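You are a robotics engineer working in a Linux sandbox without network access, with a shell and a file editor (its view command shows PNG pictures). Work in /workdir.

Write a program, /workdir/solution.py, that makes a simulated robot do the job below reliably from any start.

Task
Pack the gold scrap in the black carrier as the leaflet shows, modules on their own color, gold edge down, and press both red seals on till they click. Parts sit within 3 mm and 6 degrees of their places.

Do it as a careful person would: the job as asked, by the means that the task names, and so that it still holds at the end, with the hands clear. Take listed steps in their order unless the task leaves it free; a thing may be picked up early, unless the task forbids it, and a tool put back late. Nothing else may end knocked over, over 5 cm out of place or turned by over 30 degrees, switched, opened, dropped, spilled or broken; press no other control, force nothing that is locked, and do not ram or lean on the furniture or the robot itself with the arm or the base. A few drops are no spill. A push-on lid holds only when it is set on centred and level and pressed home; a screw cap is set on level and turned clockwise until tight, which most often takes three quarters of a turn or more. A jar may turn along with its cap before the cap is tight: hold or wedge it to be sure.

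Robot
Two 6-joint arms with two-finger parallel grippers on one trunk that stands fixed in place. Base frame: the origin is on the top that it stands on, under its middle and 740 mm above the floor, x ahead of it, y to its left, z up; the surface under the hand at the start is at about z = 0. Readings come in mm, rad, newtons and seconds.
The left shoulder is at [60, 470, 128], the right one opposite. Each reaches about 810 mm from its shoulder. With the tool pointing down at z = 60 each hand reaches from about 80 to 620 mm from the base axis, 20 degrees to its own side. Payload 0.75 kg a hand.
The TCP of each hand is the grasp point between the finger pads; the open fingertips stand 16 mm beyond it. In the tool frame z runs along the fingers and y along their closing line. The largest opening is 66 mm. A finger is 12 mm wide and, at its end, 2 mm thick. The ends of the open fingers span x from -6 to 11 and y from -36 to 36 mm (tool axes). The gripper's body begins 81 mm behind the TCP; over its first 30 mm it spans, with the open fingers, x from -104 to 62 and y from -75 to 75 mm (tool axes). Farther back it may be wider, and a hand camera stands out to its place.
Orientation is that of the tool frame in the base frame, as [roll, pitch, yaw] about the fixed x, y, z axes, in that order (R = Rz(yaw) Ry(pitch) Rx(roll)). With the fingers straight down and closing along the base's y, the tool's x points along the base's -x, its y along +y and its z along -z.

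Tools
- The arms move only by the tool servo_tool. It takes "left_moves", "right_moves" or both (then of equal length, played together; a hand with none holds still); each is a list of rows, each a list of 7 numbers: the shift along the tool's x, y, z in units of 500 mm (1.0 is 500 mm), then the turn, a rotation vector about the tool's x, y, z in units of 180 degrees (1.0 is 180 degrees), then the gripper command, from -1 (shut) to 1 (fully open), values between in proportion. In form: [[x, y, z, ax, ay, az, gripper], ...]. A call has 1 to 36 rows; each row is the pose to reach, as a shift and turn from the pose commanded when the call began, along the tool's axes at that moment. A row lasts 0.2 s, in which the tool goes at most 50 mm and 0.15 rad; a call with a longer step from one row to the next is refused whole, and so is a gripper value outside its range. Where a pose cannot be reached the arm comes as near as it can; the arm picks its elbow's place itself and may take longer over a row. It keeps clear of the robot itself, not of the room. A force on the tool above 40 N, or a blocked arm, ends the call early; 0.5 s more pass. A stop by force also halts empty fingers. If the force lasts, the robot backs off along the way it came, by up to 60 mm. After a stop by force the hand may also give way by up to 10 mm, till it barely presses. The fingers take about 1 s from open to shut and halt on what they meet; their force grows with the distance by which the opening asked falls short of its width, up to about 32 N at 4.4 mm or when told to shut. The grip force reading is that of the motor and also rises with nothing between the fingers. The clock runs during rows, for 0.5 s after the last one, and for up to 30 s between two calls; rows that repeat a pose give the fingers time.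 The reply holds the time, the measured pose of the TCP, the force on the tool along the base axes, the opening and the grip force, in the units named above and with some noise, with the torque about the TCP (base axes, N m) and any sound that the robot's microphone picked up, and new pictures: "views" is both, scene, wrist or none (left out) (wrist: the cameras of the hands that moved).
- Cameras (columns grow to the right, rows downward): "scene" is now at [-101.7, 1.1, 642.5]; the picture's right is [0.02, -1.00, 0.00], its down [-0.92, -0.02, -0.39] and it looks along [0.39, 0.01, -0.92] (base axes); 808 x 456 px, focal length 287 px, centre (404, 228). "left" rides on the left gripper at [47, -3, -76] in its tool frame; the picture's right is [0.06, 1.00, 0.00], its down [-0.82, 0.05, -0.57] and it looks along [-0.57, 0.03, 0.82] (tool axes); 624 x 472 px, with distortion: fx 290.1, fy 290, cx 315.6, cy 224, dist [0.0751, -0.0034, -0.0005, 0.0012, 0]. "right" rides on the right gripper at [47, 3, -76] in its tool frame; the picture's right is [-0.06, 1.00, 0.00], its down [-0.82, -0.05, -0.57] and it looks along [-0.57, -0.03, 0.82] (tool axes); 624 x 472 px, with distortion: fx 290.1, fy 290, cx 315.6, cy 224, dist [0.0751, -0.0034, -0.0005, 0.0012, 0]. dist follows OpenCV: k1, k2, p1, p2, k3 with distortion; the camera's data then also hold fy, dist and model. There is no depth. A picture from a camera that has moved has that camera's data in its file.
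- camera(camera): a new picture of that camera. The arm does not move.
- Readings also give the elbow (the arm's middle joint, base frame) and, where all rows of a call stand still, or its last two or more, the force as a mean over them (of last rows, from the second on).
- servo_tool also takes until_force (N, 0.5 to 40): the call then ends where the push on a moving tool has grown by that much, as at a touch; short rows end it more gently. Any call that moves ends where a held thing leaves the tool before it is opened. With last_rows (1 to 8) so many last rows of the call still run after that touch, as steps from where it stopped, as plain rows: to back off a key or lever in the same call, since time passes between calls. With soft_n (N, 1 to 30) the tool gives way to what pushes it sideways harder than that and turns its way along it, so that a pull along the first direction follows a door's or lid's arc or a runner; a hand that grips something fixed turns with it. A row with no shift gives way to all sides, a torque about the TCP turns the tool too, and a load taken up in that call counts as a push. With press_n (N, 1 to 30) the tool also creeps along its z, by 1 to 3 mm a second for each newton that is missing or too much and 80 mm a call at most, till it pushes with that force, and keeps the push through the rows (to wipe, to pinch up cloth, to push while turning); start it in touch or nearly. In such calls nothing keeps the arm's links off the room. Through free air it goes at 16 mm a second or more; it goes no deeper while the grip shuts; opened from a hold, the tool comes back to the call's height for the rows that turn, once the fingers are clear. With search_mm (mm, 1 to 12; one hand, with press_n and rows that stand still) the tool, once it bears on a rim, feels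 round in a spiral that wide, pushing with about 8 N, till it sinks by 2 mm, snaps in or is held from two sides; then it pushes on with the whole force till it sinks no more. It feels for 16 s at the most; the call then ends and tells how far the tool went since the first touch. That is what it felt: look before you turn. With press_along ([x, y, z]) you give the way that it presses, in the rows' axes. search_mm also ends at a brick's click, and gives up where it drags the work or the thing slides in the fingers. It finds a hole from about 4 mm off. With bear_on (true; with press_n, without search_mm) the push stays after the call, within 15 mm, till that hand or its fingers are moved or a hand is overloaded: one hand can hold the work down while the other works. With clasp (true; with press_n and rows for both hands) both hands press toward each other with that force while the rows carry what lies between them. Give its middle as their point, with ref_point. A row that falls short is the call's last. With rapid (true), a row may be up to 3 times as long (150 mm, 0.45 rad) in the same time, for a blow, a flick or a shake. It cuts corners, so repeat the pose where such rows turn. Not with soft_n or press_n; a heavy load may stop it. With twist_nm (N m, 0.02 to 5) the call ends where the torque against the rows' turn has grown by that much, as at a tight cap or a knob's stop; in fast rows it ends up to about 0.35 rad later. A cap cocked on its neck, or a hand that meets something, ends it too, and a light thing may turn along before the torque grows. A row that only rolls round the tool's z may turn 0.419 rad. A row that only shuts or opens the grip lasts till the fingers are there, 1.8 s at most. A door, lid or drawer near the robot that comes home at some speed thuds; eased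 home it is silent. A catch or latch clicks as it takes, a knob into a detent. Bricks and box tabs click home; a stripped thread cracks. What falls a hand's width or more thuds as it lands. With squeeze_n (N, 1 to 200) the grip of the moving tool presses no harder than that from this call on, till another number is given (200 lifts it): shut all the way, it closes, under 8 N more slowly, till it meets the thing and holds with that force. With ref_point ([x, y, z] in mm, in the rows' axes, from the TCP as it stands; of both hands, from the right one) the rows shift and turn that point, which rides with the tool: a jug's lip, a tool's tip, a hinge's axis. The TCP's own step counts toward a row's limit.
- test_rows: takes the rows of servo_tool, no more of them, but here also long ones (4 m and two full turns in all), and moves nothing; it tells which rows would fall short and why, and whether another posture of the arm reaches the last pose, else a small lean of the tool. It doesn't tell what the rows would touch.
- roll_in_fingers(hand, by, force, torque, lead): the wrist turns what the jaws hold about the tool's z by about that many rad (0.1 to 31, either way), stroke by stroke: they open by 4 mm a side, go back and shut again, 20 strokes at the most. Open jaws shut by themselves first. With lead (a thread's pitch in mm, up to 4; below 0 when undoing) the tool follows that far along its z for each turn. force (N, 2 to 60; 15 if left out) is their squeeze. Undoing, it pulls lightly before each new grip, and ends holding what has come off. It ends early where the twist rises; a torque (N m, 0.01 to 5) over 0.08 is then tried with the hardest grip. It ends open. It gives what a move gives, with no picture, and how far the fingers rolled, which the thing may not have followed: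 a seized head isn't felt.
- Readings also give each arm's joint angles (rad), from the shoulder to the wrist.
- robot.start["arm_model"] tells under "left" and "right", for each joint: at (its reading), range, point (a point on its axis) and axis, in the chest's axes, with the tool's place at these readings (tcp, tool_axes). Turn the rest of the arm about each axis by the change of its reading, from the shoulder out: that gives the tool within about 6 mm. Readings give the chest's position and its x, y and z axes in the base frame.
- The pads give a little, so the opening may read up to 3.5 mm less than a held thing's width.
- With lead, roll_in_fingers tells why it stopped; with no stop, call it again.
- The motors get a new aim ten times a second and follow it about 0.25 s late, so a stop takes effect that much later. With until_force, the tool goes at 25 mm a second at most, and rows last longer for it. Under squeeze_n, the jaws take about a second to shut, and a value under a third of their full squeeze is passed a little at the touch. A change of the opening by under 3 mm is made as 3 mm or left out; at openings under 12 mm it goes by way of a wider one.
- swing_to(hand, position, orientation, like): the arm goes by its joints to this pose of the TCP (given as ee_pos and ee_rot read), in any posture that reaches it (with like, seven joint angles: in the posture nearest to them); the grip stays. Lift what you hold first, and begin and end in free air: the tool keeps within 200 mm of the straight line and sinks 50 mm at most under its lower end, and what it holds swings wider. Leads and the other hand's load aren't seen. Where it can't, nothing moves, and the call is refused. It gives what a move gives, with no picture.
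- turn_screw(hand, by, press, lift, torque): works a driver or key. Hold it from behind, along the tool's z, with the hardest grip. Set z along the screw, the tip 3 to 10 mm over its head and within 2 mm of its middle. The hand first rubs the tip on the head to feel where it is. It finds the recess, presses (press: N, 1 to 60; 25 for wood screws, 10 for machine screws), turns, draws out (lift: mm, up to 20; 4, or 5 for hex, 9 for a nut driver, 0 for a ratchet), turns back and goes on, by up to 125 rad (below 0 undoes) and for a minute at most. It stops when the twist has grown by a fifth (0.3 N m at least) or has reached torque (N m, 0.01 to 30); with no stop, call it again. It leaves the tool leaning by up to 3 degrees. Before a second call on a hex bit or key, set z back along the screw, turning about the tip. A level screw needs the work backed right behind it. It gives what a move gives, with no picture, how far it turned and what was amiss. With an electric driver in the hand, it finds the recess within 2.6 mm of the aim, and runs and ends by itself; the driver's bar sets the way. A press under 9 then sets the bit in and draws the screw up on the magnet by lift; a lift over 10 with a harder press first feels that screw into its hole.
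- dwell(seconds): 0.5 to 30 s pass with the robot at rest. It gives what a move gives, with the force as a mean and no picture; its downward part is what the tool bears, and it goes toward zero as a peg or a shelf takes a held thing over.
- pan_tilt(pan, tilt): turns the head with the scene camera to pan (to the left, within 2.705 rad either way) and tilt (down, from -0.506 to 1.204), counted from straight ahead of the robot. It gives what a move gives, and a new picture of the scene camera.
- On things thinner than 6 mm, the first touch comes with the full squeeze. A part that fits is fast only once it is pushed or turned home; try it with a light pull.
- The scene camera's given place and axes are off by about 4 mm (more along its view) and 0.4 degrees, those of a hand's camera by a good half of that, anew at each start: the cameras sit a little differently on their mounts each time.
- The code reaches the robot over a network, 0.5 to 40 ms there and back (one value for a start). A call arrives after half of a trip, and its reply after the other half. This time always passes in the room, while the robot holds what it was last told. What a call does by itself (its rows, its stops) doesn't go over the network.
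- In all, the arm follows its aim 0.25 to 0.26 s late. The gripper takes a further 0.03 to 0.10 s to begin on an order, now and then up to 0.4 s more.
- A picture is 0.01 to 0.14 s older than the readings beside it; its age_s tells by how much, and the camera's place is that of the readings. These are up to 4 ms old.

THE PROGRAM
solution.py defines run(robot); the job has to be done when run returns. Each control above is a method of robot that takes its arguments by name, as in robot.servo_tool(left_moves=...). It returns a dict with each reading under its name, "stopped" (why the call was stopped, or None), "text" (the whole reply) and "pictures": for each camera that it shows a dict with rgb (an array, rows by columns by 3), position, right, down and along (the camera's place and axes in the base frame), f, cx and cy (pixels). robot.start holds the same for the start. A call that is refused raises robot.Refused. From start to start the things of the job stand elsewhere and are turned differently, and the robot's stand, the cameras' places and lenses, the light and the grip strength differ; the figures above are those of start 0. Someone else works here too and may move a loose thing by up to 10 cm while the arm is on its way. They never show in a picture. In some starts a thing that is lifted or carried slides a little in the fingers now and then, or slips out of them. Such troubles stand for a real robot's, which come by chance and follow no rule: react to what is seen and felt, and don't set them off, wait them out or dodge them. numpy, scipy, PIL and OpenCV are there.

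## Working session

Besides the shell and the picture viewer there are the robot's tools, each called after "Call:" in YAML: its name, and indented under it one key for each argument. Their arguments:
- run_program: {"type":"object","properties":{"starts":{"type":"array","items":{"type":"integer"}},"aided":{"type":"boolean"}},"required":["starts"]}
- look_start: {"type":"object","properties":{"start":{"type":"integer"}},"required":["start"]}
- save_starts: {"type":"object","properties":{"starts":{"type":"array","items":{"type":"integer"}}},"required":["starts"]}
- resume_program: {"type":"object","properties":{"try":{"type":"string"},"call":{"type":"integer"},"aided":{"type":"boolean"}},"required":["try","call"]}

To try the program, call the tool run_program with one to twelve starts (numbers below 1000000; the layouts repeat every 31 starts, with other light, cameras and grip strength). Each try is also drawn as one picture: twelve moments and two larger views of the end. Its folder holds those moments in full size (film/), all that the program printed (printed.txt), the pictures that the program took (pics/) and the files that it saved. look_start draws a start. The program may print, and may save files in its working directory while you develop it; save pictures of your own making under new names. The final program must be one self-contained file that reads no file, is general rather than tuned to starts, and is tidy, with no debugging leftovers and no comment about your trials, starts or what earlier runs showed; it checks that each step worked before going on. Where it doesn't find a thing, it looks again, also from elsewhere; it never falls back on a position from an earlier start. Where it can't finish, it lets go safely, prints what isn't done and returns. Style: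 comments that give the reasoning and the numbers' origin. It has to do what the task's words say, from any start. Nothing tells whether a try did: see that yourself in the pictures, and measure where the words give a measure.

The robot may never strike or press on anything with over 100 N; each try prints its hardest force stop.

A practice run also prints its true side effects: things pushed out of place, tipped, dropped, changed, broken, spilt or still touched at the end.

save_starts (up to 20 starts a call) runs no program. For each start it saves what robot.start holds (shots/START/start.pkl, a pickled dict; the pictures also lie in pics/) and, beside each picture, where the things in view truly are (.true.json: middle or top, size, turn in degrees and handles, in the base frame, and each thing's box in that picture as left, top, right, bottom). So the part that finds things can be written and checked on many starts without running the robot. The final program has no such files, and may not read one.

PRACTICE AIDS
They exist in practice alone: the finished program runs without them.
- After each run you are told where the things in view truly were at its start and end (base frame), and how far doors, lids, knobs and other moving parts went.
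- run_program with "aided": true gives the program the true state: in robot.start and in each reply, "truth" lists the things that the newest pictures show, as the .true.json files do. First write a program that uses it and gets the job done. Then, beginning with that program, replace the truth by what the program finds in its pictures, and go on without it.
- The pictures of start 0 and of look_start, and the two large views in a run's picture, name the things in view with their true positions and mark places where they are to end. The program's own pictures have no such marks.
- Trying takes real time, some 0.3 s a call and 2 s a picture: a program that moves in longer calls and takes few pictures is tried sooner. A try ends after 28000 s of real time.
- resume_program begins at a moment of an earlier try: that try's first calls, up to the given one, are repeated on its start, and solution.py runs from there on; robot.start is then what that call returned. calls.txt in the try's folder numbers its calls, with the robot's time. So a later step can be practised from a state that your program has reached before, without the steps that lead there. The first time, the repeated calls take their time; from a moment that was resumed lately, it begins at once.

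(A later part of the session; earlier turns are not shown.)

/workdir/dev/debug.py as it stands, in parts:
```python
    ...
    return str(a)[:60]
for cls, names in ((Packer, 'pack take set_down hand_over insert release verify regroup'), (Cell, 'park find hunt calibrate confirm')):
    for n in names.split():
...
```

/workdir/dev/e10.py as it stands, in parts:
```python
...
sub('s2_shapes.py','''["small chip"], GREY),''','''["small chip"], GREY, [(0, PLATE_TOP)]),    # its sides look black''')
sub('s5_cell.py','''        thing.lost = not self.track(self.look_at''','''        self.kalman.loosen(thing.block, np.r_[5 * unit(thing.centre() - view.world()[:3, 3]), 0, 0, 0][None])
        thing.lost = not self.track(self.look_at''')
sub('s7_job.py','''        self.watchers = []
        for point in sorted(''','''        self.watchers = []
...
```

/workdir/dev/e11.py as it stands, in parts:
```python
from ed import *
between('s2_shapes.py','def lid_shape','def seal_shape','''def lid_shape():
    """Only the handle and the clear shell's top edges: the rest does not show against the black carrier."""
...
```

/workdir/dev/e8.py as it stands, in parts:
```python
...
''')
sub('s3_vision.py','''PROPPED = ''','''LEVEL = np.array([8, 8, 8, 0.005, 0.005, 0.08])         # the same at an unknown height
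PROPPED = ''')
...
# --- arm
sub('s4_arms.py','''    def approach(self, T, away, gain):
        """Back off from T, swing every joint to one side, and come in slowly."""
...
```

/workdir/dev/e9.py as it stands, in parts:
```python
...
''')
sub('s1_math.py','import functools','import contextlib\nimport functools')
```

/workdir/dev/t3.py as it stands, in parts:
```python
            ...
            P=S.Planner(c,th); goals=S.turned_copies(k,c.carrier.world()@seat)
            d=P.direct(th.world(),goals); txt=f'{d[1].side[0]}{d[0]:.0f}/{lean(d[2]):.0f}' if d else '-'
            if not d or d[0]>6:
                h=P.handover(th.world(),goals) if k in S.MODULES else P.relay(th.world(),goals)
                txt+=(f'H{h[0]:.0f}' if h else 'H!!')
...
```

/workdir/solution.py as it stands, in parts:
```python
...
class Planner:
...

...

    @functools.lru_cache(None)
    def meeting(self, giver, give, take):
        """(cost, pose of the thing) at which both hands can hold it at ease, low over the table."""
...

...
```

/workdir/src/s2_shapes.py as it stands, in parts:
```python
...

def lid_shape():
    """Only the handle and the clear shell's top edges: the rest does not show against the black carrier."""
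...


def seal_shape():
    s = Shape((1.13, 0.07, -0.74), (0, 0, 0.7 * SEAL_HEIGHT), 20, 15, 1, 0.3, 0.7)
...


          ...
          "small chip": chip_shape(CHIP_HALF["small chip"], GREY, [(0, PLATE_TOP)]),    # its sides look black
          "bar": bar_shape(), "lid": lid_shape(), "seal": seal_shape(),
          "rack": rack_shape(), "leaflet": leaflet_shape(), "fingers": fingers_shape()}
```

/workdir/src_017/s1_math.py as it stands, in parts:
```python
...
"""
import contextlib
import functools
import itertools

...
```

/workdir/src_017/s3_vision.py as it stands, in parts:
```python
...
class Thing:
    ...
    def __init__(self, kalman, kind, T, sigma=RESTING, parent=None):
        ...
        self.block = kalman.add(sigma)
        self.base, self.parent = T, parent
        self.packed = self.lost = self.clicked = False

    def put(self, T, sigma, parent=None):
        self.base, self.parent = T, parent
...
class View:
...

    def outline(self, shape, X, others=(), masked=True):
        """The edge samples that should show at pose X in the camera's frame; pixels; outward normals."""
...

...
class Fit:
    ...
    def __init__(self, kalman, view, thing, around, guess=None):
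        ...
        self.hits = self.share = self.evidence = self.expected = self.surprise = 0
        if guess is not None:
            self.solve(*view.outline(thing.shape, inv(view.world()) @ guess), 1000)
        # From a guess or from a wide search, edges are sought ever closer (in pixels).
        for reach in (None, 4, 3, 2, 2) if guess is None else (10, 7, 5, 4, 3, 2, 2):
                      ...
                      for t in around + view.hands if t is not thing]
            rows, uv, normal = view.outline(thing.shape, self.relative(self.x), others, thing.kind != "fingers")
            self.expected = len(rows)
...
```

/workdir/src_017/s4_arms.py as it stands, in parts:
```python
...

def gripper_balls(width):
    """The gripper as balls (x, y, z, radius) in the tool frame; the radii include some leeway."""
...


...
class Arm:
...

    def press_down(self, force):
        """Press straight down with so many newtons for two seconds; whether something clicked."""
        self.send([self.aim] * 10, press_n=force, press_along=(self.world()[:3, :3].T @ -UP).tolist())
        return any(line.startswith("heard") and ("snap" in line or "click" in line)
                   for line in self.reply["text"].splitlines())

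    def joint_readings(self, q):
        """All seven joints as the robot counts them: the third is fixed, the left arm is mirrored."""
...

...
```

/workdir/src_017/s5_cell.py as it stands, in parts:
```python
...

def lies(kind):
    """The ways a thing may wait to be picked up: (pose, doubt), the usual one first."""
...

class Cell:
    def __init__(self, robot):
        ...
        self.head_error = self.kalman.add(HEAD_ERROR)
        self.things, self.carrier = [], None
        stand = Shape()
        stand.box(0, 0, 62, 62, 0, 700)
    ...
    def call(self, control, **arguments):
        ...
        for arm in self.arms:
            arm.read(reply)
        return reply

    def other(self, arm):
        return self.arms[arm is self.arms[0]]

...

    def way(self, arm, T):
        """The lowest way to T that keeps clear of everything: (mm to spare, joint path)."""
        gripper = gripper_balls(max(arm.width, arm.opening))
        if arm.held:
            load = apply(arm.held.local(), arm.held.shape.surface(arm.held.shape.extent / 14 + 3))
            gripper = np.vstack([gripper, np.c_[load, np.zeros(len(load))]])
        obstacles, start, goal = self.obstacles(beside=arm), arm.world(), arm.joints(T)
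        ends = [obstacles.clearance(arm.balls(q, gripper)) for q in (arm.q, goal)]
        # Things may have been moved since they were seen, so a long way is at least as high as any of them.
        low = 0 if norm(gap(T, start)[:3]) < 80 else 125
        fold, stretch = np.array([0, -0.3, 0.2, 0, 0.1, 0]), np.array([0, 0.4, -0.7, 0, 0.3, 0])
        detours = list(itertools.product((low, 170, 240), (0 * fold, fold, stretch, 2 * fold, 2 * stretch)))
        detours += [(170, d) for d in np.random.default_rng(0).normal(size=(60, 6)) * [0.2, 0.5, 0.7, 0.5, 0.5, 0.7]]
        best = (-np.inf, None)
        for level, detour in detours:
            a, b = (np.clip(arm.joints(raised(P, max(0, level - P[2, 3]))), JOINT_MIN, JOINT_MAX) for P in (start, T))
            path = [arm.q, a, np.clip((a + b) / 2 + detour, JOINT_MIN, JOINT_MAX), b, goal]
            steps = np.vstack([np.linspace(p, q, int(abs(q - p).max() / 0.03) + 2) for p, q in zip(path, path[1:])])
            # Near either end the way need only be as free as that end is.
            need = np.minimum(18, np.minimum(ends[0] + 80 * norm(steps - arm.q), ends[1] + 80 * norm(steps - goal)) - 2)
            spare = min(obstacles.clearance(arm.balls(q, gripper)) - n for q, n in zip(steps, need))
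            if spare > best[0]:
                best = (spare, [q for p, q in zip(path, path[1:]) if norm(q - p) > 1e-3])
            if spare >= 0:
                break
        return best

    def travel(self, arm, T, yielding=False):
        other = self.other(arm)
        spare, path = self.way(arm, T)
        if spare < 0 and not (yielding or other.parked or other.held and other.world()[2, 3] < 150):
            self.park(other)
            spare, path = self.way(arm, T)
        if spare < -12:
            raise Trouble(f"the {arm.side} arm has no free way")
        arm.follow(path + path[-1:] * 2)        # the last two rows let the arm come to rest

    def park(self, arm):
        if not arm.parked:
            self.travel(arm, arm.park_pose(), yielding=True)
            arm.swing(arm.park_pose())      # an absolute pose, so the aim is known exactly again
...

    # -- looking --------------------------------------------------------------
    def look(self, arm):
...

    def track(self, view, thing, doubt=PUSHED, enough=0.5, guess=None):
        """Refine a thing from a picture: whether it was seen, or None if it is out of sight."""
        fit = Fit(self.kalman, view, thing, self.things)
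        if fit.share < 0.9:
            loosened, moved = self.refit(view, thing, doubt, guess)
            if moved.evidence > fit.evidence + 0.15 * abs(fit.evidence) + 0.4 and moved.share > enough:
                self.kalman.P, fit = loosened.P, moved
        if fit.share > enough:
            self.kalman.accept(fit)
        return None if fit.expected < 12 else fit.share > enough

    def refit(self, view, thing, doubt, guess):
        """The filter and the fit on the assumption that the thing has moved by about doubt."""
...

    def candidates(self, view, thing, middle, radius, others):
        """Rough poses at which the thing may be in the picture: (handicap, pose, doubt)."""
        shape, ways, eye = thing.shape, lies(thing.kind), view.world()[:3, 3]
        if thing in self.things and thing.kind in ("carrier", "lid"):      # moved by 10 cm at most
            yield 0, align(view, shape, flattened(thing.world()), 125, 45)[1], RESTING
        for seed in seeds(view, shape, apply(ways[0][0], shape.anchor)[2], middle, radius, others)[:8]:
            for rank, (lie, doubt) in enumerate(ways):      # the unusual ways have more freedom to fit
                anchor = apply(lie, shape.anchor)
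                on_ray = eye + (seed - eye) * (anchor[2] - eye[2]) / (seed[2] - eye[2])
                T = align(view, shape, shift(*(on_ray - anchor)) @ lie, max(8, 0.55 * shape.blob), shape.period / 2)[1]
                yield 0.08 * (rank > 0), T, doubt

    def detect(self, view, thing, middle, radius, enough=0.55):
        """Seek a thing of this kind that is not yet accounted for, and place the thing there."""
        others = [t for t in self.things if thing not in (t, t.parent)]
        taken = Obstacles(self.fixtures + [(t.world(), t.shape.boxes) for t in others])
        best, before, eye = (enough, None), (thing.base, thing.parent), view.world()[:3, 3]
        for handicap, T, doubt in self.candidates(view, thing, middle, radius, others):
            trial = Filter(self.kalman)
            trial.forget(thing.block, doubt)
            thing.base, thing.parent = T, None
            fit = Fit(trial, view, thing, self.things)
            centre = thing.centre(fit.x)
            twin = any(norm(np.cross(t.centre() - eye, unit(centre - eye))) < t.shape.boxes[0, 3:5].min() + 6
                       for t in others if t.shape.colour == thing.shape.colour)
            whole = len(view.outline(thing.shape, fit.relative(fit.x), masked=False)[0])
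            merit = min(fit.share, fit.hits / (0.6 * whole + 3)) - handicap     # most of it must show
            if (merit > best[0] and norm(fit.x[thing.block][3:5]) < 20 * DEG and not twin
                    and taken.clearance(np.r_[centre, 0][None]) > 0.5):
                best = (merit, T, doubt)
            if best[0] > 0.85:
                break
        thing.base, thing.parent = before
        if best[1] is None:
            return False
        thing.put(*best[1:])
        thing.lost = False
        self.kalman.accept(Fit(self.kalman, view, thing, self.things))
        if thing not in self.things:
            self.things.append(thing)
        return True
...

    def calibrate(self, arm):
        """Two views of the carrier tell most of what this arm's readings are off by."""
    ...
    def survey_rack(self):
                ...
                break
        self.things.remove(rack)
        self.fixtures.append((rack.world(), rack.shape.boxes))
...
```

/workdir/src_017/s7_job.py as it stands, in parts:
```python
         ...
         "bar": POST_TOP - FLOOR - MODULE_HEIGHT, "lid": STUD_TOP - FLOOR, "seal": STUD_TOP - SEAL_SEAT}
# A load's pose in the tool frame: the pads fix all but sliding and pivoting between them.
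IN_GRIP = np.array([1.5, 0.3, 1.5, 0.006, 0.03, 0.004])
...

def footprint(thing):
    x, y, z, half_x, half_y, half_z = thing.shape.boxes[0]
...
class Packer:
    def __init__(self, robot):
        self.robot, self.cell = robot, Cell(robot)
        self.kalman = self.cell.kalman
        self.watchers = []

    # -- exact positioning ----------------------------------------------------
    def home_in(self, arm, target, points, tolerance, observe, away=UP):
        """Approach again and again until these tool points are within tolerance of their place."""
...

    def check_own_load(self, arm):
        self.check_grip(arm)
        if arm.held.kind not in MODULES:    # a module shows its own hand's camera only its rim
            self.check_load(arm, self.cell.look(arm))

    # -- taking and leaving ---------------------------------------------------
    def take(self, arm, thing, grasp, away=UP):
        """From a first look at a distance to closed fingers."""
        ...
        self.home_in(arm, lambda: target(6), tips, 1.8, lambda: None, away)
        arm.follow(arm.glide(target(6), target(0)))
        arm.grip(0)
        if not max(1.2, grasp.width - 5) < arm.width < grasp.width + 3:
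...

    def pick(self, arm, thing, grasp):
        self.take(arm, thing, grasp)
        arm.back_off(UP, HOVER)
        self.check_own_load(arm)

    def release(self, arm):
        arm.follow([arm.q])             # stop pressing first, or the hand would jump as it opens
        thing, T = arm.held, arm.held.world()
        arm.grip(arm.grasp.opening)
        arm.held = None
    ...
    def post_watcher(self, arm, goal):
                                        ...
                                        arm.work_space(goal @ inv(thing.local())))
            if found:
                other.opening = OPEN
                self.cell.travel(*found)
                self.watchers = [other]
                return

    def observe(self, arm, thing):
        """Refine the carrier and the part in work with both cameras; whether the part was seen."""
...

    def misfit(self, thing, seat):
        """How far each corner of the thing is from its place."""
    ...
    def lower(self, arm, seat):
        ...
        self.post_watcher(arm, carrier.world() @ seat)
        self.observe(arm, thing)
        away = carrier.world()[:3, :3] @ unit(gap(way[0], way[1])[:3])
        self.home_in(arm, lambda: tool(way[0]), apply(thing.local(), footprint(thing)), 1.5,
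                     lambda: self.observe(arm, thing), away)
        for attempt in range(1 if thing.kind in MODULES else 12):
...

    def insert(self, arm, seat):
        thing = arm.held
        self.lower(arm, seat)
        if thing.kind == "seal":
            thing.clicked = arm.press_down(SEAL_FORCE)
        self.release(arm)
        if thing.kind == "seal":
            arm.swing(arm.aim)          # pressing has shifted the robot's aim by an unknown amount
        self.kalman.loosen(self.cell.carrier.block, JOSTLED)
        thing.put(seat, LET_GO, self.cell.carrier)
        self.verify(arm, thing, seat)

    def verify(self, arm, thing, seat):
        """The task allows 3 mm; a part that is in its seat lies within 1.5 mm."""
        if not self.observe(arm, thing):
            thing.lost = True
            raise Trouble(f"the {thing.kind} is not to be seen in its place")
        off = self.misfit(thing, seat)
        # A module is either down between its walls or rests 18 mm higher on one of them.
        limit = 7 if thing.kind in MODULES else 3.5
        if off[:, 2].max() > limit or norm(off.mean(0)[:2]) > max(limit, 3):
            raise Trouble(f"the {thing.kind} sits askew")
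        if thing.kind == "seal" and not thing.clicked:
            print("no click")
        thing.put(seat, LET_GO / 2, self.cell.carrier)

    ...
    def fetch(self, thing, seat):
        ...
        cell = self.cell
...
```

```bash
cd /workdir/dev && cat > e12.py <<'E'
from ed import *
# ---- shapes
sub('s1_math.py','import contextlib\n','import contextlib\nimport copy\n')
between('s2_shapes.py','def lid_shape','def seal_shape','''def lid_shape(tabs):
    """The handle, the clear shell's top edges and the black tabs, which do not show against the carrier."""
    s = Shape((-0.04, 0.10, -0.35), (0, 0, LID_TOP), 170, 170, 180, 0.05)
    s.box(0, 0, 130, 76, 0, LID_TOP)
    s.box(0, 0, 35, 9, LID_TOP, HANDLE_TOP)
    s.prism(rectangle(0, 0, 34.7, 8.9), rounded(LID_TOP - 1.5, HANDLE_TOP, 3.0), DARK)
    corners = np.c_[rectangle(0, 0, 126.7, 75.4), np.full(4, LID_TOP - 0.3)]
    for a, b in zip(corners, np.roll(corners, 1, 0)):
        side = unit((a + b) * (1, 1, 0))
        s.edge(a, b, side, UP, side + UP, DARK, 14)
        s.lines += 1
    for side in (-1, 1):
        s.box(side * 148, 0, 18, 16, 0, TAB_TOP)
        if tabs:
            s.prism(rectangle(side * 148, 0, 18, 16.1), [(0, 0), (0, TAB_TOP)], DARK)
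    return s


''')
sub('s2_shapes.py','"bar": bar_shape(), "lid": lid_shape(), "seal": seal_shape(),','"bar": bar_shape(), "lid": lid_shape(True), "lid over carrier": lid_shape(False), "seal": seal_shape(),')
# ---- vision
sub('s3_vision.py','''        self.base, self.parent = T, parent
        self.packed = self.lost = self.clicked = False
''','''        self.base, self.parent = T, parent
        self.packed = self.lost = False
        self.taken_from = None
''')
sub('s3_vision.py','''    def outline(self, shape, X,''','''    def without(self, things):
        """A copy in which these things' bodies are masked like the fingers."""
        view = copy.copy(self)
        view.free = self.free.copy()
        for thing in things:
            box = thing.shape.boxes[0]
            corners = box[:3] + (box[3:] + 1) * np.array(list(itertools.product((-1, 1), repeat=3)))
            corners = apply(inv(self.world()) @ thing.world(), corners)
            if corners[:, 2].min() > 20:
                cv2.fillConvexPoly(view.free, cv2.convexHull(np.round(self.project(corners)).astype(np.int32)), 0)
        return view

    def outline(self, shape, X,''')
sub('s3_vision.py','''        if guess is not None:
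            self.solve(*view.outline(thing.shape, inv(view.world()) @ guess), 1000)
''','''        shape = thing.shape
        if thing.kind == "lid" and any(t.kind == "carrier" and norm((t.centre() - thing.centre())[:2]) < 100 for t in around):
            shape = SHAPES["lid over carrier"]
        if guess is not None:
            self.solve(*view.outline(shape, inv(view.world()) @ guess), 1000)
''')
sub('s3_vision.py','view.outline(thing.shape, self.relative(self.x), others,','view.outline(shape, self.relative(self.x), others,')
# ---- arms
between('s4_arms.py','    def press_down','    def joint_readings','''    def press_down(self, force):
        """Press straight down for three seconds: the soft arm needs two to build up the force."""
        self.send([self.aim] * 15, press_n=force, press_along=(self.world()[:3, :3].T @ -UP).tolist())

''')
# ---- cell
between('s5_cell.py','def lies(kind):','class Cell:','''def lies(kind, fallen):
    """The ways a thing may wait to be picked up: (pose, doubt), the usual one first."""
    def rolled(height, angle, copies, doubt=PROPPED):
        return [(turn(2, 2 * np.pi * k / copies) @ shift(z=height) @ turn(0, angle * DEG), doubt) for k in range(copies)]

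    if kind in CHIP_HALF:   # level on its foam block or on something else, or tipped off the block's edge
        return [(shift(z=PEDESTAL_TOP), LEVEL)] + rolled(13, 35, 4)
    if kind in MODULES:     # in a slot, flat on the table or on others, or leaning on them
        return (rolled(RACK_FLOOR, 0, 1) + rolled(2, 90, 2) + rolled(30, 90, 2)
                + rolled(RACK_FLOOR, 35, 2) + rolled(RACK_FLOOR, 65, 2))
    others = {"lid": rolled(15, 0, 1), "bar": rolled(25, 0, 1) + rolled(8, 90, 1),
              "seal": rolled(12, 0, 1, LEVEL) + rolled(SEAL_RADIUS, 90, 12, PROPPED * (1, 1, 1, 0.1, 0.1, 1))}
    return [(EYE, RESTING)] + (others.get(kind, []) if fallen else [])


''')
sub('s5_cell.py','''        self.things, self.carrier = [], None
''','''        self.things, self.carrier, self.clicked = [], None, False
''')
sub('s5_cell.py','''            arm.read(reply)
        return reply
''','''            arm.read(reply)
        self.clicked |= any(line.startswith("heard") and ("snap" in line or "click" in line)
                            for line in reply["text"].splitlines())
        return reply
''')
between('s5_cell.py','    def way(self','    # -- looking','''    def way(self, arm, T):
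        """The plainest way to T that keeps clear of everything: (mm to spare, joint path)."""
        gripper = gripper_balls(max(arm.width, arm.opening))
        if arm.held:
            load = apply(arm.held.local(), arm.held.shape.surface(arm.held.shape.extent / 14 + 3))
            gripper = np.vstack([gripper, np.c_[load, np.zeros(len(load))]])
        obstacles, start, goal = self.obstacles(beside=arm), arm.world(), arm.joints(T)

        def clearance(q):
            return obstacles.clearance(arm.balls(q, gripper))

        # Things may have been moved since they were seen, so a long way is at least as high as any of them.
        levels = (0 if norm(gap(T, start)[:3]) < 80 else 125, 170, 240)
        fold, stretch = np.array([0, -0.3, 0.2, 0, 0.1, 0]), np.array([0, 0.4, -0.7, 0, 0.3, 0])
        random, best = np.random.default_rng(0), (-np.inf, None)
        detours = list(itertools.product(levels, [0.5], (0 * fold, fold, stretch, 2 * fold, 2 * stretch)))
        detours += [(random.choice(levels), random.uniform(0, 1, 6), size * random.normal(size=6))
                    for size in np.linspace(0.1, 0.6, 250)]     # each joint moves early or late, and swerves
        for level, share, swerve in detours:
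            a, b = (np.clip(arm.joints(raised(P, max(0, level - P[2, 3]))), JOINT_MIN, JOINT_MAX) for P in (start, T))
            path = [arm.q, a, np.clip(a + share * (b - a) + swerve, JOINT_MIN, JOINT_MAX), b, goal]
            if forward(arm.shoulder, path[2])[2, 3] < level - 40:
                continue
            steps = np.vstack([np.linspace(p, q, int(abs(q - p).max() / 0.03) + 2) for p, q in zip(path, path[1:])])
            # Near either end the way need only be as free as that end is.
            ends = [(q, clearance(q)) for q in (arm.q, goal)] + [(q, max(3, clearance(q))) for q in (a, b)]
            need = np.minimum(18, np.min([free - 2 + 80 * norm(steps - q) for q, free in ends], 0))
            spare = np.inf
            for i in random.permutation(len(steps)):
                spare = min(spare, clearance(steps[i]) - need[i])
                if spare <= best[0]:
                    break
            if spare > best[0]:
                best = (spare, [q for p, q in zip(path, path[1:]) if norm(q - p) > 1e-3])
            if spare >= 0:
                break
        return best

    def travel(self, arm, T, yielding=False):
        other = self.other(arm)
        spare, path = self.way(arm, T)
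        if spare < 0 and not (yielding or other.parked or other.held and other.world()[2, 3] < 150):
            with contextlib.suppress(Trouble):
                self.park(other, yielding=True)
            spare, path = self.way(arm, T)
        if spare < -12:
            raise Trouble(f"the {arm.side} arm has no free way")
        arm.follow(path + path[-1:] * 2)        # the last two rows let the arm come to rest

    def park(self, arm, yielding=False):
        if not arm.parked:
            self.travel(arm, arm.park_pose(), yielding)
            arm.swing(arm.park_pose())      # an absolute pose, so the aim is known exactly again
            arm.parked = True

''')
between('s5_cell.py','    def track(self','    def refit','''    def track(self, view, thing, doubt=PUSHED, enough=0.5, guess=None):
        """Refine a thing that may have moved by doubt: whether it was seen, or None if it is out of sight."""
        fit = Fit(self.kalman, view, thing, self.things)
        if fit.share < 0.9 and doubt is not None:
            loosened, moved = self.refit(view, thing, doubt, guess)
            if moved.evidence > fit.evidence + 0.15 * abs(fit.evidence) + 0.4 and moved.share > enough:
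                self.kalman.P, fit = loosened.P, moved
        if fit.share > enough:
            self.kalman.accept(fit)
        return None if fit.expected < 12 else fit.share > enough

''')
between('s5_cell.py','    def candidates(self','    def calibrate','''    def candidates(self, view, thing, middle, radius, others):
        """Rough poses at which the thing may be in the picture: (handicap, pose, doubt)."""
        shape, ways, eye = thing.shape, lies(thing.kind, thing.lost), view.world()[:3, 3]
        if thing.taken_from is not None:        # what slips as it is lifted mostly falls back
            yield 0, align(view, shape, thing.taken_from, 10, 6)[1], ways[0][1]
        if thing in self.things and thing.kind in ("carrier", "lid"):      # moved by 10 cm at most
            yield 0, align(view, shape, flattened(thing.world()), 125, 45)[1], RESTING
        # A module's colour shows anywhere along it, the other things' round their middle.
        reach, tried = shape.extent if thing.kind in MODULES else max(8, 0.55 * shape.blob), []
        for seed in seeds(view, shape, apply(ways[0][0], shape.anchor)[2], middle, radius, others):
            if len(tried) == 8 or any(norm(seed - earlier) < 0.7 * reach for earlier in tried):
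                continue
            tried.append(seed)
            for rank, (lie, doubt) in enumerate(ways):      # the unusual ways have more freedom to fit
                anchor = apply(lie, shape.anchor)
                on_ray = eye + (seed - eye) * (anchor[2] - eye[2]) / (seed[2] - eye[2])
                T = align(view, shape, shift(*(on_ray - anchor)) @ lie, reach, shape.period / 2)[1]
                if thing.lost and doubt is not RESTING:     # it may lie on top of anything
                    doubt = np.vstack([np.diag(doubt / (2, 2, 2, 1, 1, 2)), np.r_[15 * unit(seed - eye), 0, 0, 0]])
                yield 0.08 * (rank > 0), T, doubt

    def detect(self, view, thing, middle, radius, enough=0.55):
        """Seek a thing of this kind that is not yet accounted for, and place the thing there."""
        others = [t for t in self.things if thing not in (t, t.parent) and not t.lost]
        twins = [t for t in others if t.shape.colour == thing.shape.colour]
        taken = Obstacles(self.fixtures + [(t.world(), t.shape.boxes) for t in others])
        best, before, eye = (enough, None), (thing.base, thing.parent), view.world()[:3, 3]
        for handicap, T, doubt in self.candidates(view.without(twins), thing, middle, radius, others):
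            trial = Filter(self.kalman)
            trial.forget(thing.block, doubt)
            thing.base, thing.parent = T, None
            fit = Fit(trial, view, thing, self.things)
            centre, X = thing.centre(fit.x), fit.relative(fit.x)
            twin = any(norm(np.cross(t.centre() - eye, unit(centre - eye))) < t.shape.boxes[0, 3:5].min() + 6 for t in twins)
            load = [(X @ t.local(), t.shape.boxes) for t in self.things if t.parent is thing]
            whole = len(view.outline(thing.shape, X, load, masked=False)[0])
            merit = min(fit.share, fit.hits / (0.6 * whole + 3)) - handicap     # most of it must show
            if (merit > best[0] and norm(fit.x[thing.block][3:5]) < 20 * DEG and not twin
                    and taken.clearance(np.r_[centre, 2][None]) > -3.5):
                best = (merit, T, doubt)
            if best[0] > 0.85:
                break
        thing.base, thing.parent = before
        if best[1] is None:
            return False
        thing.put(*best[1:])
        self.kalman.accept(Fit(self.kalman, view, thing, self.things))
        return True

    def confirm(self, thing, view):
        """One picture may deceive and leaves the height in doubt; one from another side settles both."""
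        self.kalman.loosen(thing.block, np.r_[5 * unit(thing.centre() - view.world()[:3, 3]), 0, 0, 0][None])
        second = self.look_at(thing.centre(), 190 + thing.shape.extent / 2, unlike=[view.world()])
        return self.track(second, thing, PUSHED, 0.55)

    def seen_from_head(self, thing, near):
        return any(self.detect(self.overview(pan), thing, TABLE_MIDDLE, TABLE_Y)
                   for pan in (0, 0.35 * np.sign(near[1] + 1e-6)))

    def seen_from_hands(self, thing, near):
        """Look close to a place, then where the head suspects the thing, then outward over the whole table."""
        def spots():
            yield from (near, near)
            if self.seen_from_head(thing, near):
                yield thing.centre() * (1, 1, 0)
            grid = [np.array([x, y, 0.0]) for x in (120, 320, 520) for y in range(-500, 501, 200)]
            yield from sorted(grid, key=lambda spot: norm(spot - near))

        tried = []
        for spot in spots():
            with contextlib.suppress(Trouble):      # some spots are out of both cameras' reach
                view = self.look_at(spot, 240 + thing.shape.extent / 2, unlike=tried if spot is near else ())
                tried.append(view.world())
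                if self.detect(view, thing, spot, 220) and self.confirm(thing, view):
                    return True
        return False

    def find(self, thing, near):
        """Find a thing anew.  The head sees the large things well enough; the small ones need a hand's camera."""
        if not (thing.shape.extent > 100 and self.seen_from_head(thing, near) or self.seen_from_hands(thing, near * (1, 1, 0))):
            raise Trouble(f"the {thing.kind} is nowhere to be seen")
        thing.lost = False
        if thing not in self.things:
            self.things.append(thing)

    # -- the first survey -----------------------------------------------------
    def survey_table(self):
        view, missing = self.overview(), []
        for kind, count in {"carrier": 1, "leaflet": 1, "rack": 1, "lid": 1, "bar": 1, "seal": 2, "large chip": 2}.items():
            for _ in range(count - len(self.all(kind))):
                thing = Thing(self.kalman, kind, EYE)
                found = self.detect(view, thing, TABLE_MIDDLE, TABLE_Y, 0.45)
                (self.things if found else missing).append(thing)
        for thing in missing:
            if thing.kind != "leaflet":
                self.find(thing, TABLE_MIDDLE)
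            elif self.seen_from_head(thing, TABLE_MIDDLE):      # it matters only as an obstacle
                self.things.append(thing)
        self.carrier = self.all("carrier")[0]

''')
between('s5_cell.py','        self.things.remove(rack)',None,'''        for kind in MODULES:    # one that is not in the rack is looked for when its turn comes
            for _ in range(3 - len(self.all(kind))):
                self.things.append(Thing(self.kalman, kind, rack.world()))
                self.things[-1].lost = True
        self.things.remove(rack)
        self.fixtures.append((rack.world(), rack.shape.boxes))

    def survey_chips(self):
        """The head sees the small chips poorly, but they wait among the large ones."""
        near = np.mean([t.world()[:3, 3] for t in self.all("large chip")], 0)
        while len(self.all("small chip")) < 2:
            self.find(Thing(self.kalman, "small chip", EYE), near)
        for chip in self.all("large chip"):
            self.track(self.look_at(chip.centre(), 200), chip)
        for kind in CHIP_HALF:      # the foam blocks stay when the chips have left
            self.fixtures += [(shift(*t.world()[:2, 3]), np.array([[0, 0, 2, 40, 45, 2], [0, 0, 8, 11, 11, 7.5]]))
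                              for t in self.all(kind)]


''')
E
python3 e12.py && cat > ../src/s6_plan.py <<'E'
# ----------------------------------------------------------------------------
# Choosing arms and grasps
# ----------------------------------------------------------------------------
HOVER = 60.0                        # this far above a grasp or a seat, a load clears the carrier's posts
LEANS = np.arange(-40, 41, 10) * DEG


class Grasp:
    """A pinch: the tool's pose in the thing's frame, and the opening before and after."""

    def __init__(self, tips, facing, lean, width, opening, cost=0.0, places=True):
        # Leaning lowers one corner of the 10 mm wide tips, so they are raised by as much.
        self.T = shift(*tips) @ facing @ shift(z=-5 * abs(np.sin(lean))) @ turn(1, lean) @ shift(*-TIP)
        self.width, self.opening, self.cost = width, opening, cost + (lean / (25 * DEG)) ** 2
        self.places = places        # whether the thing can be seated from this grasp
        self.on_rim = width < 5     # a module then shows its own hand's camera too little to be tracked


def side_grasps(places_x, depths, height):
    """For a long thing that has fallen on its side: across its height, to be passed to the other hand."""
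    return [Grasp((x, side * depth, height / 2), turn(0, side * np.pi / 2) @ turn(2, half) @ DOWN, lean,
                  height, height + 12, depths[0] - depth, places=False)
            for x, depth, side, half, lean in itertools.product(places_x, depths, (-1, 1), (0, np.pi), LEANS[::2])]


def grasps(kind):
    quarters = [turn(2, k * np.pi / 2) @ DOWN for k in range(4)]
    if kind in MODULES:
        # On the bare strip under the top edge, and off the middle: there the fingers miss the
        # posts, and the camera can see the near end.  Neighbours stand 20 mm apart.
        return [Grasp((x, 0, MODULE_HEIGHT - 11), facing, lean, 3.0, 16, (abs(x) - 32) / 30, x * facing[0, 0] > 0)
                for x, facing, lean in itertools.product((-54, -44, -32, 32, 44, 54), quarters[::2], LEANS)
                ] + side_grasps((-30, 0, 30), (3, 1, -1), MODULE_HEIGHT)
    if kind in CHIP_HALF:           # as deep as whatever the chip lies on allows
        width = 2 * CHIP_HALF[kind]
        return [Grasp((0, 0, z), facing, lean, width, width + 11, 1.5 * (z - 1.2))
                for z, facing, lean in itertools.product((1.2, 3.5), quarters, LEANS)]
    if kind == "seal":              # with the steepest leans, one on its side can be stood up
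        return [Grasp((0, 0, 7.5), turn(2, k * np.pi / 8) @ DOWN, lean, 2 * SEAL_RADIUS, 32)
                for k in range(16) for lean in np.arange(-50, 51, 10) * DEG]
    if kind == "bar":
        return ([Grasp((0, 0, 4), facing, lean, 15.8, 34) for facing in quarters[::2] for lean in LEANS]
                + side_grasps((-50, 50), (4,), BAR_HEIGHT))
    return [Grasp((0, 0, LID_TOP + 3), facing, lean, 18, 34) for facing in quarters[::2] for lean in LEANS]


def turned_copies(kind, T):
    """All the poses in which a thing looks the same as in T."""
    count = min(16, 360 // SHAPES[kind].period)
    return [T @ turn(2, 2 * np.pi * k / count) for k in range(count)]


def reach_cost(arm, T):
    return max(strain(arm.joints(T)), strain(arm.joints(raised(T, HOVER))))


def cheapest(options, extra):
    """The best of (cost, ...) options once a slow extra cost is added; None if all are infinite."""
    best = (np.inf, None)
    for option in sorted(options, key=lambda option: option[0]):
        if option[0] >= best[0]:
            break
        cost = option[0] + extra(*option[1:])
        if cost < best[0]:
            best = (cost, *option[1:])
    return best if best[0] < np.inf else None


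class Planner:
    """Ways to bring one thing from where it is to one of its goals."""

    def __init__(self, cell, thing):
        self.cell, self.thing, self.grasps = cell, thing, grasps(thing.kind)
        self.obstacles = cell.obstacles(without=[thing])
        self.holds = [(0, arm, arm.grasp) for arm in cell.arms if arm.held is thing] or self.stances(thing.world())

    def crowding(self, arm, T, grasp):
        """What it costs that the hand comes close to other things as it holds the thing in pose T."""
        clearance = self.obstacles.clearance(arm.balls(arm.joints(T @ grasp.T), gripper_balls(grasp.opening)))
        return np.inf if clearance < 0.3 else 3 * max(0, 1 - clearance / 6) ** 2

    def stances(self, T):
        """(cost, arm, grasp) for each way to get at the thing in pose T, from no more than 60 degrees aside."""
        options = [(reach_cost(arm, T @ g.T) + g.cost + 0.3 * arm.parked, arm, g)
                   for g in self.grasps if (T @ g.T)[2, 2] < -0.5 for arm in self.cell.arms]
        options = [(cost + self.crowding(arm, T, g), arm, g) for cost, arm, g in options if cost < np.inf]
        return [option for option in options if option[0] < np.inf]

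    def direct(self, holds, goals):
        """(cost, arm, grasp, goal): the arm that picks the thing up also sets it down."""
        options = [(cost + reach_cost(arm, goal @ g.T), arm, g, goal) for cost, arm, g in holds if g.places for goal in goals]
        return cheapest(options, lambda arm, g, goal: self.crowding(arm, goal, g))

    def free_spots(self):
        """Places on the table with room round the thing, those easiest for both arms first."""
        outline = self.thing.shape.surface(10)
        outline = np.c_[outline[:, :2], np.full(len(outline), 30), np.full(len(outline), 28)]
        low = outline - (0, 0, 27, 28)
        spots = [shift(x, y) @ turn(2, a) for x in range(100, 460, 20) for y in range(-200, 201, 20)
                 for a in (0, np.pi / 2)]
        spots = [T for T in spots if self.obstacles.clearance(moved_balls(T, outline)) > 0
                 and self.obstacles.clearance(moved_balls(T, low * (1.5, 1.5, 1, 1))) > 2]
        return sorted(spots, key=lambda T: max(norm(T[:3, 3] - arm.shoulder) for arm in self.cell.arms))[::3]

    def relay(self, goals):
        """(cost, arm, grasp, spot): set it down on a free spot from which either arm can go on."""
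        options = []
        for spot in self.free_spots()[:30]:
            first = self.direct(self.holds, turned_copies(self.thing.kind, spot))
            second = first and self.direct(self.stances(spot), goals)
            if second:
                options.append((first[0] + second[0], *first[1:]))
            if len(options) == 6:
                break
        return min(options, key=lambda option: option[0], default=None)

    def handover(self, goals):
        """(cost, giver, grasp, meeting pose, taker's grasp): pass the thing from hand to hand."""
        takes = [take for goal in goals for take in self.stances(goal) if take[2].places]
        # A taker that does not reach the goal can at least pass it back the right way up.
        takes += [(15 + g.cost, arm, g) for arm in self.cell.arms for g in self.grasps if g.places]
        options = [(a + b, giver, give, take) for a, giver, give in self.holds for b, taker, take in takes
                   if taker is not giver and (b < 15 or not give.places)]

        def extra(giver, give, take):
            apart = ball_clearance(moved_balls(give.T, gripper_balls(give.opening)),
                                   moved_balls(take.T, gripper_balls(take.opening)))
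            return np.inf if apart < 14 else (self.meeting(giver, give, take) or [np.inf])[0]
        best = cheapest(options, extra)
        return best and (*best[:3], self.meeting(*best[1:])[1], best[3])

    def meeting(self, giver, give, take):
        """(cost, pose of the thing) at which both hands can hold it at ease, low over the table."""
        taker, options = self.cell.other(giver), []
        up = -unit(give.T[:3, 2] + take.T[:3, 2])
        level = pose(Rotation.align_vectors([[0, 0, 1]], [up])[0].as_matrix())
        for x, y, heading in itertools.product((190, 250, 310), (-60, 0, 60), np.arange(0, 360, 20) * DEG):
            T = shift(x, y, 85) @ turn(2, heading) @ level
            options.append((strain(giver.joints(raised(T @ give.T, 30))) + strain(taker.joints(raised(T @ take.T, 50))), T))

        def extra(T):
            a, b = (arm.balls(arm.joints(T @ g.T), gripper_balls(g.opening)) for arm, g in ((giver, give), (taker, take)))
            return 0 if min(ball_clearance(a, b), self.obstacles.clearance(np.vstack([a, b]))) >= 14 else np.inf
        return cheapest(options, extra)


E
cd ../src && sed -i 's/^def gripper_balls(width):/@functools.lru_cache(16)\ndef gripper_balls(width):/' s4_arms.py && grep -n "lru" *.py
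```

```text
s4_arms.py:19:@functools.lru_cache(16)
```

```bash
cd /workdir/dev && cat > e13.py <<'E'
from ed import *
sub('s6_plan.py','    def meeting(self','    @functools.lru_cache(None)\n    def meeting(self')
sub('s5_cell.py','''                    and taken.clearance(np.r_[centre, 2][None]) > -3.5):''','''                    and centre[2] > -6 and taken.clearance(np.array([[*centre[:2], max(centre[2], 1), 0]])) > 0.5):''')
f='s7_job.py'
between(f,'# A load\'s pose in the tool frame','def footprint','''# A part counts as down when no corner seems higher than this: the cameras tell heights to 1 or 2 mm,
# and a part that has missed its seat rests at its ENTRY.
DOWN_BY = {"green module": 8, "blue module": 8, "large chip": 3, "small chip": 3, "bar": 3.5, "lid": 7, "seal": 6.5}
# A load's pose in the tool frame: the pads fix all but sliding and pivoting between them.
IN_GRIP = np.array([1.5, 0.3, 1.5, 0.006, 0.03, 0.004])
SLID = np.array([4, 0.2, 4, 0.004, 0.1, 0.004])
JOSTLED = np.array([1.5, 1.5, 0, 0, 0, 0.01])               # the carrier is loose and yields to any push
LET_GO = np.array([1.5, 1.5, 2, 0.04, 0.04, 0.03])
SEAL_FORCE = 28                                             # seals take up to about 25 N
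TRIES = 6


''')
between(f,'    def check_own_load','    # -- taking','''    def check_own_load(self, arm):
        self.check_grip(arm)
        if not arm.grasp.on_rim:
            self.check_load(arm, self.cell.look(arm))

''')
sub(f,'''    def take(self, arm, thing, grasp, away=UP):''','''    def take(self, arm, thing, grasp, away):''')
sub(f,'''        arm.follow(arm.glide(target(6), target(0)))
''','''        # A module that lies flat is caught only by fingertips that slide along its support.
        arm.follow(arm.glide(target(6), target(-2 if thing.kind in MODULES and not grasp.on_rim else 0)))
''')
between(f,'    def pick(','    def release','''    def pick(self, arm, thing, grasp):
        T = thing.world()
        closing = (T @ grasp.T)[:3, 1]
        self.take(arm, thing, grasp, unit(UP - closing * closing[2]))   # as upright as the pads' gap allows
        thing.taken_from = T
        arm.back_off(UP, HOVER)
        self.check_own_load(arm)

''')
sub(f,'''        self.watchers = []
        if thing.kind in CHIP_HALF:     # its own hand's camera sees a chip well; from the side it is dark on dark
            return
''','''        self.watchers = []
        if thing.kind in (*CHIP_HALF, "seal"):      # their own hand's camera sees these best
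            return
''')
sub(f,'''            if found:
                other.opening = OPEN
                self.cell.travel(*found)
                self.watchers = [other]
                return
''','''            if found and self.cell.way(*found)[0] >= 0:
                other.opening = OPEN
                self.cell.travel(*found)
                self.watchers = [other]
                return
''')
between(f,'    def observe(','    def misfit','''    def watch_carrier(self, eyes):
        """Pictures from these hands, in which the carrier must be where it was."""
        views = [self.cell.look(eye) for eye in eyes]
        seen = [self.cell.track(view, self.cell.carrier, PUSHED, 0.6) for view in views]
        if False in seen and True not in seen:
            self.cell.carrier.lost = True
            raise Trouble("the carrier is not where it was")
        return views

    def observe(self, arm):
        """Refine the carrier and the arm's load with both cameras."""
        eyes = self.watchers + [arm]
        self.check_grip(arm)
        for eye, view in zip(eyes, self.watch_carrier(eyes)):
            if eye is not arm or not arm.grasp.on_rim:
                self.check_load(arm, view)

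''')
sub(f,'''        self.observe(arm, thing)
        away =''','''        self.observe(arm)
        away =''')
sub(f,'lambda: self.observe(arm, thing), away)','lambda: self.observe(arm), away)')
sub(f,'''            self.observe(arm, thing)
            off = self.misfit(thing, seat)
            if off[:, 2].max() < 0.6 * ENTRY[thing.kind] or thing.kind == "seal" and norm(off[0, :2]) < 1.2:
''','''            self.observe(arm)
            if self.misfit(thing, seat)[:, 2].max() < 0.6 * ENTRY[thing.kind] or self.cell.clicked and thing.kind == "seal":
''')
between(f,'    def insert(',None,'''    def insert(self, arm, seat):
        thing = arm.held
        self.lower(arm, seat)
        if thing.kind == "seal":
            arm.press_down(SEAL_FORCE)
        self.release(arm)
        if thing.kind == "seal":
            arm.swing(arm.aim)          # pressing has shifted the robot's aim by an unknown amount
        self.kalman.loosen(self.cell.carrier.block, JOSTLED)
        thing.put(seat, LET_GO, self.cell.carrier)
        self.verify(thing, seat, self.watch_carrier(self.watchers + [arm]))

    def press_home(self, seal):
        """Press a seal that sits on its stud, but has not clicked, with shut fingertips."""
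        _, arm, grasp = min(Planner(self.cell, seal).holds, key=lambda hold: hold[0], default=(None,) * 3)
        if not arm:
            raise Trouble("no hand gets at the seal")

        def above():    # the tips 7 mm over its top
            return raised(seal.world() @ grasp.T, SEAL_HEIGHT)

        arm.opening = OPEN
        self.cell.make_room(arm, above())
        self.cell.travel(arm, raised(above(), 45))
        self.sight(arm, seal)
        arm.grip(0)
        self.home_in(arm, above, TIP[None], 1.5, lambda: None)
        arm.press_down(30)              # the most that the robot offers
        arm.follow([arm.q])
        arm.back_off(UP, HOVER)
        arm.swing(arm.aim)
        if not self.cell.clicked:
            raise Trouble("the seal has not clicked")

    def in_place(self, thing, seat):
        """Whether the thing, as last seen, is down in this seat.  A module's length is hard to read, but its slot fixes it."""
        def fits(copy):
            off = self.misfit(thing, copy)
            aside = abs(off[:, :2] @ (self.cell.carrier.world() @ copy)[:2, :2]).max(0)
            return off[:, 2].max() < DOWN_BY[thing.kind] and (aside < ((20, 6) if thing.kind in MODULES else 5)).all()

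        return not (thing.lost or isinstance(thing.parent, Arm)) and any(map(fits, turned_copies(thing.kind, seat)))

    def verify(self, thing, seat, views):
        """Tell from these pictures, or else from a new one, whether a part is down in its seat.

        Pulling at a part that sits right would do harm, so the fit is not let loose: the seated pose
        is weighed only against those with one end or both caught on the seat's rim.
        """
        cell, height = self.cell, ENTRY[thing.kind]
        tip, lean = np.arcsin(height / 2 / thing.shape.boxes[0, 3]), min(0.1, 3 / thing.shape.extent)
        doubt = np.array([1.5, 1.5, 2.5, lean, lean, 0.03])

        def support(T):
            thing.put(T, doubt, cell.carrier)
            fits = [Fit(self.kalman, view, thing, cell.things) for view in views]
            return sum(fit.evidence - fit.surprise / 10 for fit in fits) + 0.5 * (T is seat)

        perched = [raised(seat, height)] + [raised(seat, height / 2) @ turn(1, side * tip) for side in (-1, 1)]
        for last in (False, True):
            thing.put(max([seat] + perched, key=support), doubt, cell.carrier)
            seen = any([cell.track(view, thing, None, 0.35) for view in views])
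            if seen and self.in_place(thing, seat):
                thing.put(seat, LET_GO / 2, cell.carrier)
                return
            if not last:
                views = [cell.look_at(thing.centre(), 190 + thing.shape.extent / 2, unlike=[view.world() for view in views])]
                cell.track(views[0], cell.carrier, PUSHED, 0.6)
        thing.lost = not seen
        raise Trouble(f"the {thing.kind} does not sit right")

    # -- the steps ------------------------------------------------------------
    def fetch(self, thing, seat):
        """Get the thing into a hand that can seat it, if need be by way of the other hand or the table."""
        for _ in range(4):
            planner = Planner(self.cell, thing)
            goals = turned_copies(thing.kind, self.cell.carrier.world() @ seat)
            plan = direct = planner.direct(planner.holds, goals)
            passing = thing.kind in MODULES or not any(grasp.places for _, _, grasp in planner.holds)
            if not direct or direct[0] > 7:     # awkward: a stretched arm, a steep lean or a tight squeeze
                detour = planner.handover(goals) if passing else planner.relay(goals)
                if detour and (not direct or detour[0] + 5 < direct[0]):
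                    plan = detour
            if not plan:
                thing.lost = not isinstance(thing.parent, Arm)      # a new look may place it better
                break
            _, arm, grasp, *place = plan
            if not arm.held:
                self.pick(arm, thing, grasp)
            if plan is direct:
                return
            (self.hand_over if passing else self.set_down)(arm, *place)
        raise Trouble(f"no hand can bring the {thing.kind} to its place")

    def pack(self, thing, seat):
        cell = self.cell
        for lost in (t for t in (cell.carrier, thing) if t.lost):
            cell.find(lost, lost.centre())
        if self.in_place(thing, seat) or thing.kind == "seal" and cell.clicked:
            seat = min(turned_copies(thing.kind, seat), key=lambda copy: norm(gap(cell.carrier.world() @ copy, thing.world())[3:]))
            thing.put(seat, LET_GO, cell.carrier)
        else:
            self.fetch(thing, seat)
            arm, planner = thing.parent, Planner(cell, thing)

            def cost(copy):
                T = cell.carrier.world() @ copy
                return reach_cost(arm, T @ arm.grasp.T) + planner.crowding(arm, T, arm.grasp)

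            self.insert(arm, min(turned_copies(thing.kind, seat), key=cost))
        if thing.kind == "seal" and not cell.clicked:
            self.press_home(thing)
        thing.packed = True

    def regroup(self):
        """After a trouble: note what has been lost and get the hands clear of the things."""
        for arm in self.cell.arms:
            with contextlib.suppress(Trouble):
                if arm.world()[2, 3] < 75:
                    arm.back_off(UP, 50)
            try:
                if arm.held:
                    self.check_grip(arm)
            except Trouble as trouble:
                print(trouble)

    def persist(self, step, *arguments):
        for remaining in reversed(range(TRIES)):
            try:
                return step(*arguments)
            except Trouble as trouble:
                print(trouble)
                self.regroup()
                if not remaining:
                    raise

    def work(self):
        cell = self.cell
        for arm in cell.arms:
            arm.swing(arm.park_pose())
            arm.parked = True
        self.persist(cell.survey_table)
        for arm in cell.arms:
            self.persist(cell.calibrate, arm)
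        self.persist(cell.survey_rack)
        self.persist(cell.survey_chips)
        while self.steps:
            kind, seat = self.steps[0]
            goal = (cell.carrier.world() @ seat)[:3, 3]
            thing = min((t for t in cell.all(kind) if not t.packed), key=lambda t: (t.lost, norm(t.centre() - goal)))
            cell.clicked = False
            self.persist(self.pack, thing, seat)
            self.steps.pop(0)

    def finish(self):
        """Lay down whatever is still held and take the hands away."""
        for arm in self.cell.arms:
            with contextlib.suppress(Trouble):
                if arm.held:
                    planner = Planner(self.cell, arm.held)
                    spots = [arm.held.taken_from] + planner.free_spots()
                    self.set_down(arm, min(spots, key=lambda T: reach_cost(arm, T @ arm.grasp.T) + planner.crowding(arm, T, arm.grasp)))
        for arm in self.cell.arms:
            with contextlib.suppress(Trouble):
                self.cell.park(arm)


def run(robot):
    packer = Packer(robot)
    with contextlib.suppress(Trouble):      # each trouble has been printed as it came
        packer.work()
    packer.finish()
    print("Not done: " + ", ".join(kind for kind, _ in packer.steps) if packer.steps else "Packed and sealed.")


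''')
sub(f,'''        self.robot, self.cell = robot, Cell(robot)
        self.kalman = self.cell.kalman
        self.watchers = []
''','''        self.cell = Cell(robot)
        self.kalman, self.watchers, self.steps = self.cell.kalman, [], list(STEPS)
''')
E
python3 e13.py && sed -i "s/'pack take set_down hand_over insert release verify regroup'/'pack take set_down hand_over insert release verify regroup press_home'/; s/'park find hunt calibrate confirm'/'park find calibrate confirm'/" debug.py && cat >> debug.py <<'E'
_wrap(Arm, 'press_down', before=lambda s, f: _D.update(z=s.world()[:3, 3]), after=lambda r, s, f: L('  pressed', s.world()[:3, 3] - _D['z'], s.reply[s.side + '_force'], s.width))
E
cd .. && ./build.sh && cd dev && python3 - <<'E'
import re
s=open('t3.py').read()
s=s.replace("d=P.direct(th.world(),goals)","d=P.direct(P.holds,goals)").replace("P.handover(th.world(),goals)","P.handover(goals)").replace("P.relay(th.world(),goals)","P.relay(goals)").replace("d[0]>6","d[0]>7")
open('t3.py','w').write(s)
E
(python3 t3.py $(seq 0 15) > /tmp/a.txt 2>&1 &  python3 t3.py $(seq 16 30) > /tmp/b.txt 2>&1; wait); cat /tmp/a.txt /tmp/b.txt | sed -E 's#/-?[0-9]+##g'
```

```text
1973 solution.py
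 0 | r0 r0 r0 | r1 r0 r0 | r0 r0 | r0 r0 | l3 | l1 | l0 r0 2s
 1 | r1 r2 r2 | r2 r2 l1 | l1 l9H4 | l3 -H5 | l0 | l0 | l0 l0 7s
 2 | r1 r0 r0 | r1 r0 r0 | r0 r0 | r0 r0 | l1 | l1 | l7H0 r0 8s
 3 | r3 r2 r1 | r0 r0 r0 | r0 r0 | r0 r0 | l0 | l0 | l2 -H0 7s
 4 | -H2 -H3 r3 | r1 r0 r0 | r0 r0 | r0 r0 | l0 | l0 | -H0 r0 6s
 5 | -H2 -H3 -H3 | -H3 -H3 l9H3 | r1 r0 | r0 r0 | l0 | l0 | l0 r1 7s
 6 | -H3 l12H3 l3 | -H3 r3 l1 | l1 l9H4 | l3 -H4 | l0 | l0 | l0 r11H1 11s
 7 | r0 r0 r0 | r0 r0 r0 | r0 r0 | r2 r1 | l0 | l0 | r0 l2 2s
 8 | -H2 -H3 r7 | r2 r1 r0 | r0 r0 | r2 r0 | l0 | l0 | l1 r1 3s
 9 | r2 r1 r0 | r1 r0 r0 | r0 r0 | r0 r0 | l1 | l1 | -H0 r0 7s
10 | -H2 r8H3 r4 | r2 r1 r0 | r0 r0 | r0 r0 | l0 | l0 | l1 r0 3s
11 | r1 r0 r0 | r1 r0 r0 | r0 r0 | r0 r0 | r0 | l1 | -H0 r0 7s
12 | r0 r0 r0 | r0 r0 r0 | r0 r0 | r1 r1 | l1 | l0 | r1 -H1 8s
13 | r0 r0 r0 | r1 r0 r0 | r0 r0 | r0 r0 | r0 | l0 | l0 r0 2s
14 | -H2 -H3 r9H3 | r3 r2 r1 | r0 r0 | r0 r0 | l0 | l0 | l3 r1 4s
15 | r0 r0 r0 | r1 r0 r0 | r0 r0 | r1 r0 | r0 | l1 | r0 l2 2s
16 | r0 r0 r0 | r0 r0 r0 | r0 r0 | r0 r0 | l1 | l1 | l6 r0 3s
17 | r2 r1 r0 | r1 r0 r0 | r0 r0 | r0 r0 | l1 | l1 | -H0 r0 8s
18 | r0 r0 r0 | r1 r0 r0 | r0 r0 | r0 r0 | l1 | l1 | -H0 r0 6s
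19 | -H2 -H3 -H3 | -H3 r5 r2 | r0 r0 | r0 r0 | l0 | l0 | l0 r1 5s
20 | -H2 -H3 -H3 | -H3 r10H3 r5 | r0 r1 | r0 r0 | l0 | l0 | l2 r0 6s
21 | -H2 r8H3 r2 | r0 r0 r0 | r0 r0 | r0 r0 | l0 | l0 | l1 r0 3s
22 | -H2 -H3 r11H3 | r3 r1 r0 | r0 r0 | r1 r0 | l2 | l0 | l4 r0 4s
23 | r1 r0 r0 | r1 r0 r0 | r0 r0 | r0 r0 | r1 | l1 | l0 r0 2s
24 | -H2 -H3 -H3 | -H3 r9H3 r3 | r0 r0 | r0 r0 | l0 | l0 | -H0 r0 12s
25 | r0 r0 r0 | r1 r0 r0 | r0 r0 | r0 r0 | r2 | l4 | r3 -H!! 49s
26 | -H2 -H3 r4 | r2 r0 r0 | r0 r0 | r0 r0 | l0 | l0 | l0 r0 4s
27 | -H2 -H3 -H3 | r5 r3 r2 | r0 r0 | r0 r0 | r2 | l0 | -H0 r2 9s
28 | r1 r1 r1 | r0 r0 r0 | r0 r0 | r0 r0 | l0 | l1 | -H0 r3 6s
29 | -H2 -H3 r5 | r2 r1 r1 | r0 r0 | r0 r0 | r1 | l0 | -H0 r0 7s
30 | r0 r0 r0 | r0 r0 r0 | r0 r0 | r0 r0 | l0 | l0 | l0 r0 2s
```

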